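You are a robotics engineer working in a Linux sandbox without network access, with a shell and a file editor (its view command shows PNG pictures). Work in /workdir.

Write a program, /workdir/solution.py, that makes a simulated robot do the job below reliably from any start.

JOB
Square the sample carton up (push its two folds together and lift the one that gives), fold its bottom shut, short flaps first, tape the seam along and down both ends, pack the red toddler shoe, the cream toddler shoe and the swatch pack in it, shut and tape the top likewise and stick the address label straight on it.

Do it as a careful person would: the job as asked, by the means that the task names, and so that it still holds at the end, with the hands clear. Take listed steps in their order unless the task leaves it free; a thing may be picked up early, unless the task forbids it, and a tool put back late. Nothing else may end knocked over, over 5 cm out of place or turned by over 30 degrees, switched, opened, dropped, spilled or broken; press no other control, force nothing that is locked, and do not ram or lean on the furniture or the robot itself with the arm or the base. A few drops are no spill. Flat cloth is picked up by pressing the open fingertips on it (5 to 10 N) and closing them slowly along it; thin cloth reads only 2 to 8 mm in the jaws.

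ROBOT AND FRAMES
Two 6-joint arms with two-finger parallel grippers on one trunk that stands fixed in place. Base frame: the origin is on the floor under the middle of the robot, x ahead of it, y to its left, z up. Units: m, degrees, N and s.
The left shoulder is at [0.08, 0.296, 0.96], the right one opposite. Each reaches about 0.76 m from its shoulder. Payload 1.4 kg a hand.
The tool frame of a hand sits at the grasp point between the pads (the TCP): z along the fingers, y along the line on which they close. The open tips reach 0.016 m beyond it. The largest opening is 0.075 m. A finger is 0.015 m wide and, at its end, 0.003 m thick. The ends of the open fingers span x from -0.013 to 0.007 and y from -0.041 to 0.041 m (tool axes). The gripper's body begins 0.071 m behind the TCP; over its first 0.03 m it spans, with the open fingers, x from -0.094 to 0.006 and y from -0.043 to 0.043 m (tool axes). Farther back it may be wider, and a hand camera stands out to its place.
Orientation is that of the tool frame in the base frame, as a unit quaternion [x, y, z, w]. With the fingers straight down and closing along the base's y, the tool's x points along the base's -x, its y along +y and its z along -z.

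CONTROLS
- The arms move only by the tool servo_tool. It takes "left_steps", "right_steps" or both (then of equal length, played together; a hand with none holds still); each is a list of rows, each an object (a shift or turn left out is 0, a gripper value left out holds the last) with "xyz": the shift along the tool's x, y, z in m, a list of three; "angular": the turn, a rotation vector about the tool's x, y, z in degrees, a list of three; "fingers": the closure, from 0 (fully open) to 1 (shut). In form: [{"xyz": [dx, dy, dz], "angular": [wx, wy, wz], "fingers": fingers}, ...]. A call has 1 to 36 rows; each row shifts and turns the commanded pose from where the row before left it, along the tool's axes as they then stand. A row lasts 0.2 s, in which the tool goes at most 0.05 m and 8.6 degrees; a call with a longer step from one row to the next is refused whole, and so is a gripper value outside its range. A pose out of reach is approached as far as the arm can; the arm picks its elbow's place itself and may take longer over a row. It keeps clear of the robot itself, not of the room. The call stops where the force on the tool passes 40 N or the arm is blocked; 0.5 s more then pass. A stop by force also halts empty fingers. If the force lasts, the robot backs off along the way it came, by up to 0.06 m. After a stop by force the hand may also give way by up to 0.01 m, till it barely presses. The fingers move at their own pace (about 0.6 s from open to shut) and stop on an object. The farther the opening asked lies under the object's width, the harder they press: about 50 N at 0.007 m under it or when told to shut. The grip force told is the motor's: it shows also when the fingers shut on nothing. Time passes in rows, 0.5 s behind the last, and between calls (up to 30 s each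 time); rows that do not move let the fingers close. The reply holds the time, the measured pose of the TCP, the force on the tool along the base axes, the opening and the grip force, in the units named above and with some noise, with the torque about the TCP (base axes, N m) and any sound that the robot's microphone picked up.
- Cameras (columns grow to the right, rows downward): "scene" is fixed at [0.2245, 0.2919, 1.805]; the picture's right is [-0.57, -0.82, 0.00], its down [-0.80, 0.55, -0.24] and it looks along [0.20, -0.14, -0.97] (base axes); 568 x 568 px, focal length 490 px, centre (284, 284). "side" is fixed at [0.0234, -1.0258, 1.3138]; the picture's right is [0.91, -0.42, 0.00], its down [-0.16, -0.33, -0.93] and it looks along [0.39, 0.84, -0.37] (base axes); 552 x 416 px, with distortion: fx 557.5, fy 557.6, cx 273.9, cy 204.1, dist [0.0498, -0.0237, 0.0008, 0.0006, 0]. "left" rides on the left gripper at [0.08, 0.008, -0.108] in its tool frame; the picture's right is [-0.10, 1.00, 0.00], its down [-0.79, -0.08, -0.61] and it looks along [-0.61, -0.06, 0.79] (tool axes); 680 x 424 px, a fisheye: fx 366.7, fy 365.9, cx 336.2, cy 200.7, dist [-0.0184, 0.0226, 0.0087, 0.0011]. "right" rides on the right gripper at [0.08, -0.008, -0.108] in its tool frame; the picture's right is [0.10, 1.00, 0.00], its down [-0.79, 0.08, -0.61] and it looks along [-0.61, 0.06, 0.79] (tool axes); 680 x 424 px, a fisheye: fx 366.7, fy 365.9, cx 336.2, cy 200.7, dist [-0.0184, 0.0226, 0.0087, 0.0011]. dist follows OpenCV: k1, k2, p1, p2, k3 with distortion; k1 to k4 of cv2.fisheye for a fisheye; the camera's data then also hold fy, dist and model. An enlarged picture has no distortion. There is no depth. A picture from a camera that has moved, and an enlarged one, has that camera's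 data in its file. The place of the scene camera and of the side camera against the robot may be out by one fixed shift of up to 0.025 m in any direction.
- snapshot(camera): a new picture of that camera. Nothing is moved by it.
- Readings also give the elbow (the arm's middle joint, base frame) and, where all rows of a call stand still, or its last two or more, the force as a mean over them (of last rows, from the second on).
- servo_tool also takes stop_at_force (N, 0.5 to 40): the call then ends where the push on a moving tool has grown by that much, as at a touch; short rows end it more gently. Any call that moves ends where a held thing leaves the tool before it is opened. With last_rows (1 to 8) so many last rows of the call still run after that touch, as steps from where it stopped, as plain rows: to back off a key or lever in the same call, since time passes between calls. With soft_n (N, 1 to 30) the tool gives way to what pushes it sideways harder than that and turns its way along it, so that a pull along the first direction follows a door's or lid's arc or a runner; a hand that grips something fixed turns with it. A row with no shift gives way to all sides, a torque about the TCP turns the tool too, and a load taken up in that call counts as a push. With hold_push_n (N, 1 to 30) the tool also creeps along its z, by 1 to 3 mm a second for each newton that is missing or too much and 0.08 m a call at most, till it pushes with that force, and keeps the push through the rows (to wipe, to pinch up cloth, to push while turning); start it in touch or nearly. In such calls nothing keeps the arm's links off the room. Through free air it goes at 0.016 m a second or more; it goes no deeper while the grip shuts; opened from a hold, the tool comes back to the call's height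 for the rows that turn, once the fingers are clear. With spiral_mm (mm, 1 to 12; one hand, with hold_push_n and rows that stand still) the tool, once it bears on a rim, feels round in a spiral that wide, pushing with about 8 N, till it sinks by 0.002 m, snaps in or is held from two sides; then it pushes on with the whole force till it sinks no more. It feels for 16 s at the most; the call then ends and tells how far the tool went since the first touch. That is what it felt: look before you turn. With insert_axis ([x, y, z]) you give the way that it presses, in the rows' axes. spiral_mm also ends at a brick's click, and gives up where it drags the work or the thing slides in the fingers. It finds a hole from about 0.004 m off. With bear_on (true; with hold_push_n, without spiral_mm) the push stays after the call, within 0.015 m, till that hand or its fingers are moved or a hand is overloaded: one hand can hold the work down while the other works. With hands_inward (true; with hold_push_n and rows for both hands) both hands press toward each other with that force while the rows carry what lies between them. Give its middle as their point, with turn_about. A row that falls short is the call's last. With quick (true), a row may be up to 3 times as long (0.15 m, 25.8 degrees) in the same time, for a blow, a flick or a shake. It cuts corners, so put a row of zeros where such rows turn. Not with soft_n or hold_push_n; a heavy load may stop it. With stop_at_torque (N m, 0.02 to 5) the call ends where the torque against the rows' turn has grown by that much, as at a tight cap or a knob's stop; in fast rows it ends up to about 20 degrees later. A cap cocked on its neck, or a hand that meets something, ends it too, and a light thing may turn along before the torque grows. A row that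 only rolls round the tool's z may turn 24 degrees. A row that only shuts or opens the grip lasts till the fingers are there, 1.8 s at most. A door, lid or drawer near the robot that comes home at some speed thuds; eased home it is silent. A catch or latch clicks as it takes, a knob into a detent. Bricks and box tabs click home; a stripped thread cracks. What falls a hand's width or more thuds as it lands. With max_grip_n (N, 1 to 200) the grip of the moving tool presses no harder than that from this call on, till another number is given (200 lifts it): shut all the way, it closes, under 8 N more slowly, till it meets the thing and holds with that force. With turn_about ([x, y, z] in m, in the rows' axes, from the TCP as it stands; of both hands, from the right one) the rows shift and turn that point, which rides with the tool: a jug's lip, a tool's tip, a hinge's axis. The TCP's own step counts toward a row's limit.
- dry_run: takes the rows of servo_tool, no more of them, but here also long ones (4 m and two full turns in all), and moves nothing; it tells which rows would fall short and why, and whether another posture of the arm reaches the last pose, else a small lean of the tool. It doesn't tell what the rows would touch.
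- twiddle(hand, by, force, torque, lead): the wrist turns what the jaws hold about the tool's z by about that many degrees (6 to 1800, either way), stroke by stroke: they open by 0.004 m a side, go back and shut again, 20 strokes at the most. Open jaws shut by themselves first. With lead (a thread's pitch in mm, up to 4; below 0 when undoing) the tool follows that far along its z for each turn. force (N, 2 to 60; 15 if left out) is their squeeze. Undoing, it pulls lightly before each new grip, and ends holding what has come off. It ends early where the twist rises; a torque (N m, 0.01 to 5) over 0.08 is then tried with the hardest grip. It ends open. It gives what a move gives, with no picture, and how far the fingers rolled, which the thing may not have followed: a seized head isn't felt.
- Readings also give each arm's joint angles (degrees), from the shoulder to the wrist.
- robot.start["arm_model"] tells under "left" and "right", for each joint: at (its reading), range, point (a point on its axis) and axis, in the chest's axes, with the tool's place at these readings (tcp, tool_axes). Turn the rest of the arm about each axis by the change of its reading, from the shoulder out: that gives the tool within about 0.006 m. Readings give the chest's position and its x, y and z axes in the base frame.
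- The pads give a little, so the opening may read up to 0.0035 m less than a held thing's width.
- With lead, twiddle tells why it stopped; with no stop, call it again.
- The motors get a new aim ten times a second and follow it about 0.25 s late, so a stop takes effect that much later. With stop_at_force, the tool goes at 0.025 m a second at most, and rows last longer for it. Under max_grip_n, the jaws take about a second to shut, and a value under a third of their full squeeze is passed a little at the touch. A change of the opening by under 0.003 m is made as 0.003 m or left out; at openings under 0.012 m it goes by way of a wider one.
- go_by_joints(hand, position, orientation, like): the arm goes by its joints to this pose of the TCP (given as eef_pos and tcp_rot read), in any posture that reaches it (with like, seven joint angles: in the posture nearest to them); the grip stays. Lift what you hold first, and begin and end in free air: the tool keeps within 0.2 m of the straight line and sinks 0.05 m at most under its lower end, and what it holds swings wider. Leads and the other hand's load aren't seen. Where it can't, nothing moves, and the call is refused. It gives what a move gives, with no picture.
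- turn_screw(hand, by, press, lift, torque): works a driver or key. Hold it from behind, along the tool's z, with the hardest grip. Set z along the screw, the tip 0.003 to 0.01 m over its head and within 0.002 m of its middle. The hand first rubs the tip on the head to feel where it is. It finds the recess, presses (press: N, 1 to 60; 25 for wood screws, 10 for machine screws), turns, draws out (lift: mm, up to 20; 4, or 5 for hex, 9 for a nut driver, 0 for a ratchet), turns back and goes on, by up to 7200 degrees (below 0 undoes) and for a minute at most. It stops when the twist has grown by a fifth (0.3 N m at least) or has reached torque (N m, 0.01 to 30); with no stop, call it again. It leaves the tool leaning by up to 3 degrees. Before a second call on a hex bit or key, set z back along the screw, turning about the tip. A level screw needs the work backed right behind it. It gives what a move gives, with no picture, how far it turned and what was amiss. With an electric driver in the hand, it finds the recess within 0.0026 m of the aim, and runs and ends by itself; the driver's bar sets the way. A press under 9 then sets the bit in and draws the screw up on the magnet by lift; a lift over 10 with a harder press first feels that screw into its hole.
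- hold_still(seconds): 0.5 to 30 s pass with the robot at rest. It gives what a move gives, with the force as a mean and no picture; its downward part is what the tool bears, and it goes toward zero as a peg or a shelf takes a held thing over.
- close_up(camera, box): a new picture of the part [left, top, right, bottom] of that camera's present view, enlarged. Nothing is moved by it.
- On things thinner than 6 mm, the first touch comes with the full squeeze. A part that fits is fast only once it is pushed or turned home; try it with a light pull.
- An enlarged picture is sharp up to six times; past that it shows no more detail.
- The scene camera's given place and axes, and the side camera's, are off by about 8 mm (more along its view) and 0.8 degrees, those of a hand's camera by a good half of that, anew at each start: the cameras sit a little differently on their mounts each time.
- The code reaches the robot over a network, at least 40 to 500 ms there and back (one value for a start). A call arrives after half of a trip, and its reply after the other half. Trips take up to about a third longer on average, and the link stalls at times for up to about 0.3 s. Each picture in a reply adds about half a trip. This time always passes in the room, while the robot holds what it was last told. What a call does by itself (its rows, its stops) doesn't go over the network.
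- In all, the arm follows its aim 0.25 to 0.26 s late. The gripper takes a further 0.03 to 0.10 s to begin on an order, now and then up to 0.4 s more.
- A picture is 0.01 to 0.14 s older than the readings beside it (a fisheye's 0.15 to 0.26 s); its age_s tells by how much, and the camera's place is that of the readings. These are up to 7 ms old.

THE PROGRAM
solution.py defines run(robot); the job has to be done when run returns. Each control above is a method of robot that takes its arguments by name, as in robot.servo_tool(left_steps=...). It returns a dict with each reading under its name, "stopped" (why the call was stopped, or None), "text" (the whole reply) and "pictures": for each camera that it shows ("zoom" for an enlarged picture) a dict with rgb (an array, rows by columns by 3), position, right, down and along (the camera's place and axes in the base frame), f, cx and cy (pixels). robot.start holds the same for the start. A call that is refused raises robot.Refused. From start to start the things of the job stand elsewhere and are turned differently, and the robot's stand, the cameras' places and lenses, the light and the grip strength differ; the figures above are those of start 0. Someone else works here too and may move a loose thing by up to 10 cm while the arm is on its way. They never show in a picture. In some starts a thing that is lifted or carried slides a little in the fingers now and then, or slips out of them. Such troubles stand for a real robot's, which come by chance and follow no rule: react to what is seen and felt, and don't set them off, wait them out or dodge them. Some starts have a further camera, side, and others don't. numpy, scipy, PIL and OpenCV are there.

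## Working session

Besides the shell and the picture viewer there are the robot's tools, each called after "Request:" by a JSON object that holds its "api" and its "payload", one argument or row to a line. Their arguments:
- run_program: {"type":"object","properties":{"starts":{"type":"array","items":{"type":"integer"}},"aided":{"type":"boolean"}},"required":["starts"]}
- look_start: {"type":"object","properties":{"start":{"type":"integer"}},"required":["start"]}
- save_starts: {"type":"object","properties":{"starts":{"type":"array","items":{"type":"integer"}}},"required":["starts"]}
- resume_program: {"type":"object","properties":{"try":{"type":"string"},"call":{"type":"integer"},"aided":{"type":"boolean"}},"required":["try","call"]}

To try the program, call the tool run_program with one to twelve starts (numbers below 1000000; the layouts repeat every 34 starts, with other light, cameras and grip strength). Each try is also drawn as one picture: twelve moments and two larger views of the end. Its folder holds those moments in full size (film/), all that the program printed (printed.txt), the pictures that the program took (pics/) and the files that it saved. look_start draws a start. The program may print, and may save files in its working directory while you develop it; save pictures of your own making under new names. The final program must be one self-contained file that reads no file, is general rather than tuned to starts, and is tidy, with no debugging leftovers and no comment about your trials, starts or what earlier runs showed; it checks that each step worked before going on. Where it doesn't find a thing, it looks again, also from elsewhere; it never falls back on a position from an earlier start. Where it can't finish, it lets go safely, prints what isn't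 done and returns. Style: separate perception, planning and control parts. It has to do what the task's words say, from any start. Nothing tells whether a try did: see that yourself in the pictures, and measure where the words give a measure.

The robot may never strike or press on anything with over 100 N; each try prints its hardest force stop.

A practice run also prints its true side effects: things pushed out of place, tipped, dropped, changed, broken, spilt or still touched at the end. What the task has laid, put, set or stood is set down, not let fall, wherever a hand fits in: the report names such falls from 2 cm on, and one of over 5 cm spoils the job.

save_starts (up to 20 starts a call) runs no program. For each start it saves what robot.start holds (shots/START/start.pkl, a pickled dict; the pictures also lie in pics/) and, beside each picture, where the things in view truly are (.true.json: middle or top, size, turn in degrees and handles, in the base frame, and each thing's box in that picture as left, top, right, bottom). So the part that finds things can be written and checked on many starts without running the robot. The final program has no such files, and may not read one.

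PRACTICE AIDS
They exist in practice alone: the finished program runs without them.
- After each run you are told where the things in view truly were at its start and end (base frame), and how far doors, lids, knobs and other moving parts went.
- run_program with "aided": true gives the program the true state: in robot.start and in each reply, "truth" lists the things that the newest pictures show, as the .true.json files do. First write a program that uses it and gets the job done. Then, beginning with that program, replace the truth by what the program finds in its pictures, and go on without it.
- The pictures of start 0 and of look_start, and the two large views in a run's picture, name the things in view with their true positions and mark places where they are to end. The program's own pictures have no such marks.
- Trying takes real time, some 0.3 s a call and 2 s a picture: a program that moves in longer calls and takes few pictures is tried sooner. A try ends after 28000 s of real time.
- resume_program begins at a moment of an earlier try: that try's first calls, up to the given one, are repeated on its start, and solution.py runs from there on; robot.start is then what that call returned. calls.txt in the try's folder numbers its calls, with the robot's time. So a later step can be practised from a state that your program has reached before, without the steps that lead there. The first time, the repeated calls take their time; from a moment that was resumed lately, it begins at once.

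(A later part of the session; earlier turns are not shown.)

```bash
cd /workdir && wc src/*.py && cat mk.sh
```

```text
   382   1928  14763 src/a_geometry.py
   516   3150  27805 src/b_perception.py
   761   5641  45388 src/c_planning.py
   194   1124  10129 src/d_control.py
   654   2728  29477 src/e_job.py
  2507  14571 127562 total
#!/bin/bash
cd /workdir; (cat src/[a-e]_*.py; echo "RES='$RES'.split(); STOP=${STOP:-99}; HELP=${HELP:-1}; SHOTS=${SHOTS:-1}; RETRY=${RETRY:-0}"; cat dev/h.py $EXTRA) > solution.py && python3 -m py_compile solution.py
```

```bash
cd /workdir && cat src/e_job.py
```

```text
# ======================================================================================================
# JOB
# ======================================================================================================

FINDERS = {'gun': find_gun, 'label': find_label_on_feeder, 'red shoe': find_red_shoe, 'cream shoe': find_cream_shoe,
           'swatch pack': find_swatch}
SIGHTS = ((25, 30, 0), (0, 12, 0), (-5, 5, 45), (25, 10, 90), (5, 30, 90))
TRIES = 4
GUN_DROOP = 5


def retried(step):
    """A step that is begun anew after a mishap."""
    def tries(job, *arguments):
        for job.mishaps in range(TRIES - 1):
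            try:
                return step(job, *arguments)
            except Trouble as trouble:
                print(f'Trying again: {trouble}.')
                job.let_go()
                if job.carton:
                    job.see_carton(job.carton, *job.hoped)
        job.mishaps = TRIES - 1
        return step(job, *arguments)

    return tries


def feasible(stroke, limit=2):
    if stroke.strain > limit:
        raise Trouble('the arms have no room for it')
    return stroke


class Missed(Trouble):
    """The fingers have shut on something of the wrong width."""


@dataclass
class Held:
    """A thing in a hand, with the phases that take it from its place and balls round it."""
    name: str
    hand: str
    phases: dict
    balls: np.ndarray


class Job:
    def __init__(self, robot):
        self.arms, self.eyes = Arms(robot), Eyes(robot)
        self.bench = Bench((0, 1), {})
        self.carton = self.station = self.held = self.gun_home = None
        self.hoped, self.mishaps = [], 0
        self.flaps_free = self.strip_laid = False
        self.label_bite = 0.011

    def steps(self):
        return [('find the things', self.survey),
                ('square the carton up', self.square),
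                ('stand it bottom up', self.stand_up),
                ('fold the short bottom flaps', partial(self.fold_short_flaps, 152)),
                ('fold the long bottom flaps', self.fold_long_flaps),
                ('tape the bottom', self.tape),
                ('lay the carton down', partial(self.tip, True)),
                ('stand it on its bottom', partial(self.tip, False)),
                ('pack the swatch pack', partial(self.pack, 'swatch pack', (0.081, 0))),
                ('turn the free end to the right', self.turn_round),
                ('pack the red shoe', partial(self.pack, 'red shoe', (0.041, 0.034))),
                ('pack the cream shoe', partial(self.pack, 'cream shoe', (0.041, -0.031))),
                ('fold the short top flaps', partial(self.fold_short_flaps, 110)),
                ('fold the long top flaps', self.fold_long_flaps),
                ('tape the top', self.tape),
                ('stick the label on', self.label)]

    # --- Getting about ---

    def load(self, hand):
        return self.held.balls if self.held and self.held.hand == hand else NO_BALLS

    def balls(self, *hands):
        arms = self.arms
        return np.vstack([arm_balls(hand, arms.true_joints(hand), arms.opening(hand), self.load(hand)) for hand in hands or SIDE])

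    def travel(self, goals):
        """Takes hands to their goals round all that stands in the way: together if they can, else one by one."""
        arms = self.arms
        carried = [self.held.name] if self.held and self.held.name != 'label' else []
        boxes = self.bench.boxes(*carried) + (self.carton.boxes() if self.carton else [UNSEEN_THINGS])

        def route(hand, other):
            goal = goals[hand]
            return find_route(hand, arms.true_joints(hand), inverse(hand, goal.tcp, goal.axes)[0].clip(JOINT_LOW, JOINT_HIGH),
                              max(goal.opening, arms.opening(hand)), self.load(hand), boxes, other)

        def swept(hand, way):
            return arm_balls(hand, way, FULL_OPENING, self.load(hand))

        def aims(hand, way):
            """The fingers stay as they are until they are well away."""
            early = replace(goals[hand], opening=arms.aim[hand].opening)
            return [aim_of(hand, joints, early if index < len(way) / 2 else goals[hand]) for index, joints in enumerate(way)] + [goals[hand]]

        def follow(ways):
            every = 3 if max(np.abs(np.diff(way, axis=0)).max() for way in ways.values()) < 2.5 else 1
            arms.move({hand: aims(hand, way[every:-1:every]) for hand, way in ways.items()}, step=0.025 if self.held else 0.04, swing=8)

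        if len(goals) == 2:
            ways = {hand: route(hand, NO_BALLS)[0] for hand in goals}
            first, second = (swept(*item) for item in ways.items())
            gaps = gap_between(first, second)
            out_of_step = np.r_[gap_between(first[3:], second[:-3]), gap_between(first[:-3], second[3:])]
            if min(*gaps, *out_of_step) > min(0.03, gaps[0] - 0.003, gaps[-1] - 0.003):
                return follow(ways)
        for hand in sorted(goals, key=lambda hand: -SIDE[hand] * (goals[hand].tcp - arms.pose(hand)[0])[1]):
            follow({hand: route(hand, self.balls(of_hand(hand, 'right', 'left')))[0]})

    def stand_aside(self, *hands, swing=55):
        self.travel({hand: aside(hand, swing) for hand in hands or SIDE})

    def come(self, paths):
        self.travel({hand: path[0] for hand, path in paths.items()})
        if any(path[1:] for path in paths.values()):
            self.arms.move({hand: path[1:] or path for hand, path in paths.items()}, step=0.018)
        self.arms.settle(*paths)
        if any(np.linalg.norm(self.arms.lag(hand)) > 0.025 for hand in paths):
            raise Blocked('a hand does not get to its place')

    def ready(self, plan):
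        """The stroke of a plan; the carton is first shifted if the arms have too little room for it where it stands."""
        stroke = plan(self.carton, self.bench)
        for _ in range(2):
            better = stroke if stroke.sound else best_place(plan, self.carton, self.bench)
            if better.strain > stroke.strain - 0.15:
                break
            self.shift(better.place)
            stroke = plan(self.carton, self.bench)
        return feasible(stroke)

    def draw_back(self):
        """Both hands stop pushing and leave the work the way their fingers came."""
        def way_out(hand):
            aim = self.arms.where(hand)
            if not self.load(hand).size:
                aim = replace(aim, weight=0.0)
            if isinstance(self.carton, Carton) and self.carton.upper == OPEN and self.carton.hollow().distance(aim.tcp) < -0.015:
                return [aim, aim.shifted(UP * (self.carton.rim + FLAP + 0.05 - aim.tcp[2]))]
            clear = aim.shifted(UP * 0.035 - aim.axes[:, 2] * 0.03)
            return [aim, clear if inverse(hand, clear.tcp, clear.axes)[1] > 0 else aim]

        with suppress(Blocked):
            self.arms.work({hand: way_out(hand) for hand in SIDE})

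    def let_go(self):
        """Frees the hands after a mishap; what they still hold goes back to its place."""
        if self.held and not self.holds(self.held.name, self.held.hand):
            self.held = None
        self.draw_back()
        if self.held:
            self.put_back()
        self.stand_aside()

    # --- Looking ---

    def look(self, centre, radius):
        return self.eyes.zoom(centre, radius, self.balls())

    def hand_view(self, hand):
        return self.eyes.hand_view(hand, self.arms.pose(hand), self.arms.read_pose(hand))

    def see_carton(self, *states):
        """Finds the carton in one of these states, the first being the one expected."""
        self.carton = states[0]
        for swing, radius, least in ((None, 0.25, 0.86), (45, 0.28, 0.8), (85, 0.42, 0.62)):
            if swing:
                self.stand_aside(swing=swing)
            look = self.look(at_height(self.carton.centre, TABLE + 0.08), radius + 0.04 * isinstance(self.carton, FlatCarton))
            found = find_carton(look, *states, least=least)
            if found:
                self.carton, self.hoped = found, []
                return
        raise Trouble('the carton is not as it should be')

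    def search(self, known):
        """Looks for a thing: where it was, then all over the table with the arms out of the way, then from the hands."""
        if known:
            yield self.look(known.centre, 0.2)
        for swing in (95, 60):
            self.stand_aside(swing=swing)
            if known:
                yield self.look(known.centre, 0.25)
            yield from (self.look(np.array([0.48, y, TABLE]), 0.3) for y in (0.4, 0, -0.4))
        spots = [np.array([x, y, TABLE]) for y in (0.42, 0.17, -0.4) for x in (0.33, 0.46, 0.6)]
        for spot in [known.centre] + spots if known else spots:
            stroke = plan_peek(spot, self.bench, self.carton.boxes())
            if stroke.strain < 1:
                (hand,) = stroke.phases['come']
                self.come(stroke.phases['come'])
                yield self.eyes.from_above(self.hand_view(hand))

    def see_thing(self, name, looks=()):
        for look in itertools.chain(looks, self.search(self.bench.things.get(name))):
            found = FINDERS[name](look)
            if found:
                self.bench.things[name] = found
                return found
        raise Trouble(f'the {name} is nowhere to be seen')

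    @retried
    def calibrate(self):
        arms, eyes = self.arms, self.eyes
        for swing in (70, 100):
            self.stand_aside(swing=swing)
            flat = find_flat_carton(eyes.overview(self.balls())) or find_flat_carton(self.look(np.array([0.45, -0.1, TABLE]), 0.4))
            if flat:
                break
        else:
            raise Trouble('the carton is nowhere to be seen')
        hand_looks = {hand: [] for hand in SIDE}
        for angles in SIGHTS:
            stroke = plan_sight(flat, self.bench, *angles)
            with suppress(Blocked):
                if stroke.strain < 1.5:
                    self.come(stroke.phases['come'])
                    for hand in SIDE:
                        hand_looks[hand].append((eyes.as_read(hand), arms.joints(hand)))
        if len(hand_looks['left']) < 3:
            raise Trouble('the hands do not get a sight of the carton')
        self.stand_aside(swing=95)
        scene_look = self.look(flat.centre, 0.29)
        still = find_carton(scene_look, flat)
        if not still or np.linalg.norm(still.centre - flat.centre) > 0.012:
            raise Trouble('the carton has moved')
        calibration = Calibration(still, scene_look, hand_looks)
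        if calibration.solve() < 0.55:
            raise Trouble('the cameras disagree about the carton')
        arms.correct(calibration.arm_error)
        eyes.scene_error, eyes.mount_error = calibration.scene_error, calibration.mount_error
        self.carton = calibration.flat

    def survey(self):
        self.calibrate()
        self.bench.edge = find_table_edge(self.eyes.overview(self.balls()))
        looks = [self.look(np.array([0.46, y, TABLE]), 0.28) for y in (0.32, -0.38)]
        for name in FINDERS:
            self.see_thing(name, looks)

    # --- Taking things ---

    def holds(self, name, hand):
        least, most = self.bench.things[name].GRIPPED
        return least < self.arms.opening(hand) < most

    def grasp(self, name, phases, squeeze=None):
        arms, (hand,) = self.arms, phases['grasp']
        self.come(phases['reach'])
        arms.move(phases['grasp'], step=0.01)
        if np.linalg.norm(arms.lag(hand)) > 0.014:
            raise Trouble(f'the fingers do not get round the {name}')
        arms.settle(hand)
        arms.grip(hand, 0, squeeze or self.bench.things[name].SQUEEZE)
        arms.wait(0.5)
        if not self.holds(name, hand):
            self.release(phases)
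            raise Missed(f'the fingers missed the {name}')

    def lift(self, held, paths, step=0.012):
        self.held = held
        self.arms.work(paths, step)
        if not self.holds(held.name, held.hand):
            raise Trouble(f'the {held.name} slipped out')

    def release(self, phases):
        """Opens the fingers and takes the hand back the way that it came for a thing."""
        (hand,) = phases['grasp']
        way = (phases['reach'][hand] + phases['grasp'][hand])[::-1]
        self.arms.grip(hand, way[0].opening)
        self.held = None
        self.arms.move({hand: way}, step=0.02)

    def put_back(self):
        hand, phases = self.held.hand, self.held.phases
        self.come({hand: phases['lift'][hand][::-1]})
        self.arms.work({hand: [replace(phases['grasp'][hand][-1], opening=0)]}, 0.006)
        self.release(phases)

    # --- Moving the carton ---

    def handle(self, stroke):
        """Plays a stroke that needs no feeling, and looks at what came of it."""
        come, *work, go = stroke.phases.values()
        self.come(come)
        self.hoped = [stroke.result]
        for paths in work:
            self.arms.work(paths)
        self.arms.move(go, step=0.02)
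        self.see_carton(stroke.result, self.carton)

    def drag(self, stroke):
        """Slides the flat carton; the hands lead by as much as its friction holds them back."""
        arms, lead = self.arms, {hand: ZERO for hand in SIDE}
        self.come(stroke.phases['come'])
        arms.work(stroke.phases['press'], 0.006)
        for aims in zip(*stroke.phases['pull'].values()):
            arms.work({hand: [aim.shifted(lead[hand])] for hand, aim in zip(SIDE, aims)})
            lead = {hand: at_height(lead[hand] + 0.7 * (aim.point - arms.point(hand)), 0).clip(-0.045, 0.045) for hand, aim in zip(SIDE, aims)}
        arms.work({hand: [arms.where(hand), arms.where(hand).shifted(UP * 0.08)] for hand in SIDE})
        self.carton = stroke.result
        self.stand_aside()
        self.see_carton(self.carton)

    @retried
    def shift(self, goal):
        """Brings the carton as close to the goal as the hands can."""
        def distance(carton):
            return math.hypot((goal.heading - carton.heading) / 7, np.linalg.norm((goal.centre - carton.centre)[:2]) / 0.016)

        flat = isinstance(goal, FlatCarton)
        for _ in range(7):
            if distance(self.carton) < 1:
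                return
            stroke = (plan_drag if flat else plan_shift)(self.carton, self.bench, goal)
            if distance(stroke.result) > distance(self.carton) - 0.5:
                return
            (self.drag if flat else self.handle)(stroke)

    def turn_round(self):
        goal = self.carton.moved(0, 0, 180)
        self.shift(goal)
        if abs(self.carton.heading - goal.heading) > 60:
            raise Trouble('the carton does not turn round')
        self.carton = self.carton.moved(0, 0, -180)

    @retried
    def stand_up(self):
        arms = self.arms
        beside_gun = np.array([0.4, self.bench.things['gun'].centre[1] - 0.25, TABLE])
        self.station = plan_tape(Carton(beside_gun, -85, SHUT), self.bench, movable=True).place
        if isinstance(self.carton, FlatCarton) or self.carton.lying:
            self.square()
            stroke = feasible(plan_stand(self.carton, self.bench, self.station), 3)
            phases, (hand,) = stroke.phases, stroke.phases['come']
            self.stand_aside(of_hand(hand, 'right', 'left'))
            self.hoped = [stroke.result, replace(self.carton, shear=-40)]
            self.come(phases['come'])
            if arms.lag(hand)[2] < -0.008:
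                raise Trouble('a finger rests on the flap')
            arms.move(phases['grasp'], step=0.01)
            arms.settle(hand)
            arms.work(phases['hook'], 0.008)
            arms.grip(hand, 0, 25)
            if arms.opening(hand) < 0.0015:
                arms.move({hand: (phases['come'][hand] + phases['grasp'][hand])[::-1]})
                raise Trouble('the fingers missed the flap')
            arms.work(phases['swing'])
            arms.grip(hand, 0.03)
            arms.work(phases['set'], 0.006)
            arms.move(phases['go'], step=0.015)
            self.see_carton(*self.hoped, self.carton)
        if isinstance(self.carton, FlatCarton) or self.carton.lying:
            raise Trouble('the carton did not stand up')

    @retried
    def tip(self, lying):
        if self.carton.lying != lying:
            self.handle(self.ready(partial(plan_tip, goal=self.station)))
        if self.carton.lying != lying:
            raise Trouble('the carton did not turn over')

    # --- Folding ---

    @retried
    def square(self):
        arms = self.arms
        flat = isinstance(self.carton, FlatCarton)
        if not flat and abs(self.carton.shear) < 15:
            return
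        stroke = self.ready(plan_square) if flat else feasible(plan_square(self.carton.flattened(), self.bench), 3)
        phases, along = stroke.phases, self.carton.along
        felt = {hand: ZERO for hand in SIDE}
        self.hoped = [stroke.result] + [replace(stroke.result, shear=shear) for shear in (-45, -65)]

        def work(paths, step=0.012):
            arms.work({hand: [aim.shifted(felt[hand]) for aim in path] for hand, path in paths.items()}, step)

        if flat:
            self.come(phases['come'])
            work(phases['touch'], 0.005)
            if any(arms.lag(hand)[2] < -0.015 for hand in SIDE):
                raise Trouble('a fingertip does not get down beside its fold')
            work(phases['close'], 0.005)
            felt = {hand: -along * (arms.lag(hand) @ along) - UP * arms.lag(hand)[2].clip(-0.005, 0.005) for hand in SIDE}
            if abs((felt['left'] - felt['right']) @ along) > 0.022:
                raise Trouble('the fingertips missed the folds')
            work(phases['lift'], 0.005)
            for left, right in zip(*phases['press'].values()):
                if (arms.lag('right') - arms.lag('left')) @ along > 0.04:
                    raise Trouble('the fingertips lost the folds')
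                work({'left': [left], 'right': [right]})
                if arms.lag('right')[2] < 0.004:
                    break
            work(phases['raise'])
            if np.linalg.norm(arms.lag('right') - arms.lag('left')) > 0.05:
                raise Trouble('the fold did not give')
            work(phases['open'])
            work(phases['regrip'])
        else:
            self.come({hand: [path[-1].shifted(UP * up) for up in (0.1, 0.003)] for hand, path in phases['regrip'].items()})
        for name in ('erect', 'bear', 'yield', 'overbend'):
            work(phases[name], 0.02 if name == 'yield' else 0.012)
        arms.wait(14)
        work(phases['ease'])
        arms.move(phases['go'])
        self.see_carton(*self.hoped, self.carton)
        if isinstance(self.carton, FlatCarton) or abs(self.carton.shear) > 15:
            raise Trouble('the carton is not square')

    def push_flaps(self, name, paths):
        (self.come if name.startswith('come') else self.arms.work)(paths)
        if any(np.linalg.norm(self.arms.lag(hand)) > 0.028 for hand in paths):
            raise Trouble('a flap does not go down')

    def fold(self, stroke):
        """Folds flaps and keeps them down for a while, so that they spring back less."""
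        arms = self.arms
        *work, (_, ease), (_, go) = stroke.phases.items()
        for phase in work:
            self.push_flaps(*phase)
        self.hoped = [stroke.result]
        arms.wait(14)
        arms.work(ease)
        arms.move(go, step=0.02)
        self.see_carton(stroke.result)

    @retried
    def fold_short_flaps(self, bend):
        """Both at once; after a mishap, one at a time."""
        backings = SIDE if self.mishaps else [None]
        if self.carton.upper == self.carton.lower == OPEN:
            self.handle(plan_bend(self.carton, self.bench))
        for backing in backings:
            self.fold(self.ready(partial(plan_short_flaps, bend=bend, backing=backing)))

    def straddle(self):
        """Folds one long flap after the other. The first draws the carton along, so it is looked at again in between."""
        stroke = self.ready(plan_straddle)
        phases = dict(stroke.phases)
        *astride, retreat = [(name, phases.pop(name)) for name in ('come', 'hold', 'work', 'leave', 'yield')]
        far_flap_up = self.carton.upper[2] < SPRUNG[2]
        if far_flap_up:
            for phase in astride:
                self.push_flaps(*phase)
            drawn = replace(self.carton.moved(*-0.014 * self.carton.across[:2]), upper=(90, 0, 57))
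            self.stand_aside('right', swing=30)
            seen = find_carton(self.look(drawn.middle, 0.25), drawn, least=0.8, most_hidden=0.45)
            self.carton = replace(seen or drawn, upper=(80, 0, 30))
        phases = {name: {hand: [aim.carried(stroke.place, self.carton) for aim in path] for hand, path in paths.items()}
                  for name, paths in phases.items()}
        *over, press = [(name, phases.pop(name)) for name in ('come over', 'take over', 'press')]
        for phase in over + [retreat] * far_flap_up + [press]:
            self.push_flaps(*phase)
        self.carton = replace(self.carton, upper=(80, 0, SPRUNG[2]))
        self.fold(Stroke(phases, result=replace(self.carton, upper=SPRUNG)))

    @retried
    def fold_long_flaps(self):
        if self.carton.upper[0] < 85:
            self.straddle()
        stroke = self.ready(plan_long_flaps)
        self.carton = replace(self.carton, upper=(80, 0, self.carton.upper[2]))
        self.fold(stroke)

    # --- Taping ---

    def tape(self):
        """Two strips that overlap in the middle of the seam, each running down one end."""
        self.flaps_free = True
        self.tape_left_half()
        self.turn_round()
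        self.tape_left_half()

    @retried
    def gun_at_hand(self):
        """Finds the gun; one that has fallen awkwardly is first laid right."""
        arms = self.arms
        self.stand_aside('left')
        gun = self.see_thing('gun')
        home = self.gun_home or Gun(gun.centre, gun.heading)
        if isinstance(gun, OverturnedGun) or abs(wrap(gun.heading - home.heading)) > 60:
            stroke = feasible(plan_right_gun(gun, self.bench, self.carton.boxes(), home))
            self.gun_home, phases = home, stroke.phases
            self.grasp('gun', phases, 18)
            self.lift(Held('gun', 'left', phases, stroke.load), phases['lift'])
            self.come(phases['over'])
            arms.work(phases['lay'], 0.008)
            arms.grip('left', phases['go']['left'][0].opening)
            self.held, self.bench.things['gun'] = None, stroke.result
            arms.move(phases['go'], step=0.02)
            self.stand_aside('left')
            gun = self.see_thing('gun')
        if isinstance(gun, OverturnedGun):
            raise Trouble('the gun lies on its wrong side')
        return gun

    @retried
    def tape_left_half(self):
        if self.mishaps and self.flaps_free:
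            self.carton = replace(self.carton, upper=SPRUNG)
            self.fold_long_flaps()
        arms, gun = self.arms, self.gun_at_hand()
        stroke = self.ready(plan_tape)
        phases, (tilt, make_phases) = stroke.phases, stroke.result
        self.come(phases['come'])
        arms.work(phases['hold'], 0.006)
        if arms.lag('right')[2] < -0.014:
            raise Trouble('the flaps do not shut')
        self.hoped, self.carton = [self.carton], replace(self.carton, upper=SHUT, shear=0.0)
        self.grasp('gun', phases)
        self.bench.things['gun'] = self.gun_home = self.gun_home or gun
        self.lift(Held('gun', 'left', gun_phases(self.gun_home, tilt), stroke.load), phases['lift'])
        droop = higher = 0
        for _ in range(0 if self.strip_laid else 3):
            rips = self.lay_strip(make_phases(tilt + droop), higher)
            self.strip_laid = rips >= 3
            if self.strip_laid:
                break
            droop, higher = (droop, 0.005 - higher) if rips == 2 else (GUN_DROOP - droop, higher)
        self.put_back()
        self.gun_home = None
        arms.work(phases['release'], 0.008)
        self.see_carton(self.carton, *self.hoped)
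        laid, self.strip_laid = self.strip_laid, False
        if not all(taped(self.look(self.carton.middle, 0.2), self.carton, self.carton.top)[:6]):
            raise Trouble('the tape does not cover the seam')
        self.carton, self.flaps_free = replace(self.carton, upper=SHUT, shear=0.0), False
        if not laid:
            raise Trouble('the tape does not run down the end')

    def lay_strip(self, phases, higher):
        """Runs the roller along the seam and down the end; tells how often tape was heard to unroll on the way down."""
        arms, across = self.arms, self.carton.across
        astray = rise = 0.0

        def roll(paths):
            nonlocal astray
            arms.work({**paths, 'left': [aim.shifted(across * astray + UP * rise) for aim in paths['left']]}, 0.006, 3)
            astray = np.clip(astray + 0.6 * (self.carton.centre - arms.point('left')) @ across, -0.012, 0.012)
            if np.linalg.norm(arms.lag('left')) > 0.035:
                raise Trouble('the roller has left the carton')
            return arms.heard

        self.come(phases['over'])
        for name in ('press', 'seam', 'end'):
            roll(phases[name])
        rise = higher - arms.lag('left')[2].clip(-0.012, 0.012)
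        heard = roll(phases['round']) + roll(phases['lean']) + ''.join(roll({'left': [aim]}) for aim in phases['leg']['left'])
        arms.work(phases['ease'])
        arms.work(phases['cut'], 0.015)
        arms.move(phases['go'], step=0.02)
        return heard.split('snap')[0].count('rip')

    # --- Packing and labelling ---

    @retried
    def pack(self, name, spot):
        arms = self.arms
        self.stand_aside(swing=95)
        if self.carton.hollow().distance(self.see_thing(name).centre) < 0:
            del self.bench.things[name]
            return
        stroke = self.ready(partial(plan_pack, name=name, spot=spot))
        phases = stroke.phases
        self.stand_aside('right', swing=95)

        def near_end():
            (tcp, axes), hold = arms.pose('left'), stroke.result
            length, _, height = self.bench.things[name].SIZE
            return self.hand_view('left'), tcp + axes @ (hold.middle + hold.axes @ (0.022 - length / 2, 0, -height / 2))

        self.grasp(name, phases)
        self.lift(Held(name, 'left', phases, stroke.load), phases['lift'])
        lifted = near_end() if 'shoe' in name else None
        self.come(phases['over'])
        if lifted and is_background([lifted, near_end()]):
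            raise Trouble(f'the {name} is held too near its end')
        for aim in phases['lower']['left']:
            arms.move({'left': [aim]}, step=0.012)
            if arms.lag('left')[2] < -0.015 and arms.point('left')[2] > TABLE + 0.065:
                raise Trouble(f'the {name} does not go in')
        arms.work(phases['set'], 0.004)
        if not self.holds(name, 'left'):
            raise Trouble(f'the {name} slipped out')
        arms.grip('left', phases['go']['left'][0].opening)
        self.held = None
        del self.bench.things[name]
        arms.work(phases['go'], 0.015)
        self.see_carton(self.carton)

    @retried
    def stick_label(self):
        arms = self.arms
        self.stand_aside(swing=95)
        self.see_thing('label')
        stroke = self.ready(partial(plan_label, bite=self.label_bite))
        phases = stroke.phases
        self.stand_aside('left')
        try:
            self.grasp('label', phases)
        except Missed:
            self.label_bite -= 0.006
            raise
        self.lift(Held('label', 'right', phases, np.array([[0, 0, 0.06, 0.05]])), phases['lift'], 0.006)
        self.come(phases['over'])
        hanging, laid = stroke.result
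        seen = find_label_over_carton(self.look(hanging.centre, 0.17), hanging)
        if not seen and find_label_on_feeder(self.look(self.bench.things['label'].centre, 0.22)):
            self.held, self.label_bite = None, self.label_bite + 0.005
            raise Trouble('the fingers missed the label')
        if seen:
            for name in ('lay', 'touch', 'go'):
                phases[name] = {'right': [aim.carried(seen, hanging) for aim in phases[name]['right']]}
        self.held.balls = NO_BALLS
        arms.move(phases['lay'], step=0.008)
        arms.settle('right')
        arms.work(phases['touch'])
        self.come(phases['near'])
        arms.work(phases['pin'], 0.006)
        arms.grip('right', 0.011)
        self.held = None
        arms.work(phases['go'], 0.006)
        arms.work(phases['dab'])
        self.stand_aside()
        return laid

    def label(self):
        laid = self.stick_label()
        self.see_carton(self.carton)
        seen = find_label_over_carton(self.look(laid.centre, 0.17), laid)
        if not seen or abs(wrap(seen.heading - self.carton.heading, 180)) > 8:
            raise Trouble('the label does not sit straight on the carton')


def run(robot):
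    job = Job(robot)
    steps = job.steps()
    for done, (_, step) in enumerate(steps):
        try:
            step()
        except (Trouble, robot.Refused) as trouble:
            with suppress(Trouble, robot.Refused):
                job.let_go()
            print(f'Stopped: {trouble}. Not done: {", ".join(name for name, _ in steps[done:])}.')
            return
    print('The carton is packed, taped and labelled.')
```

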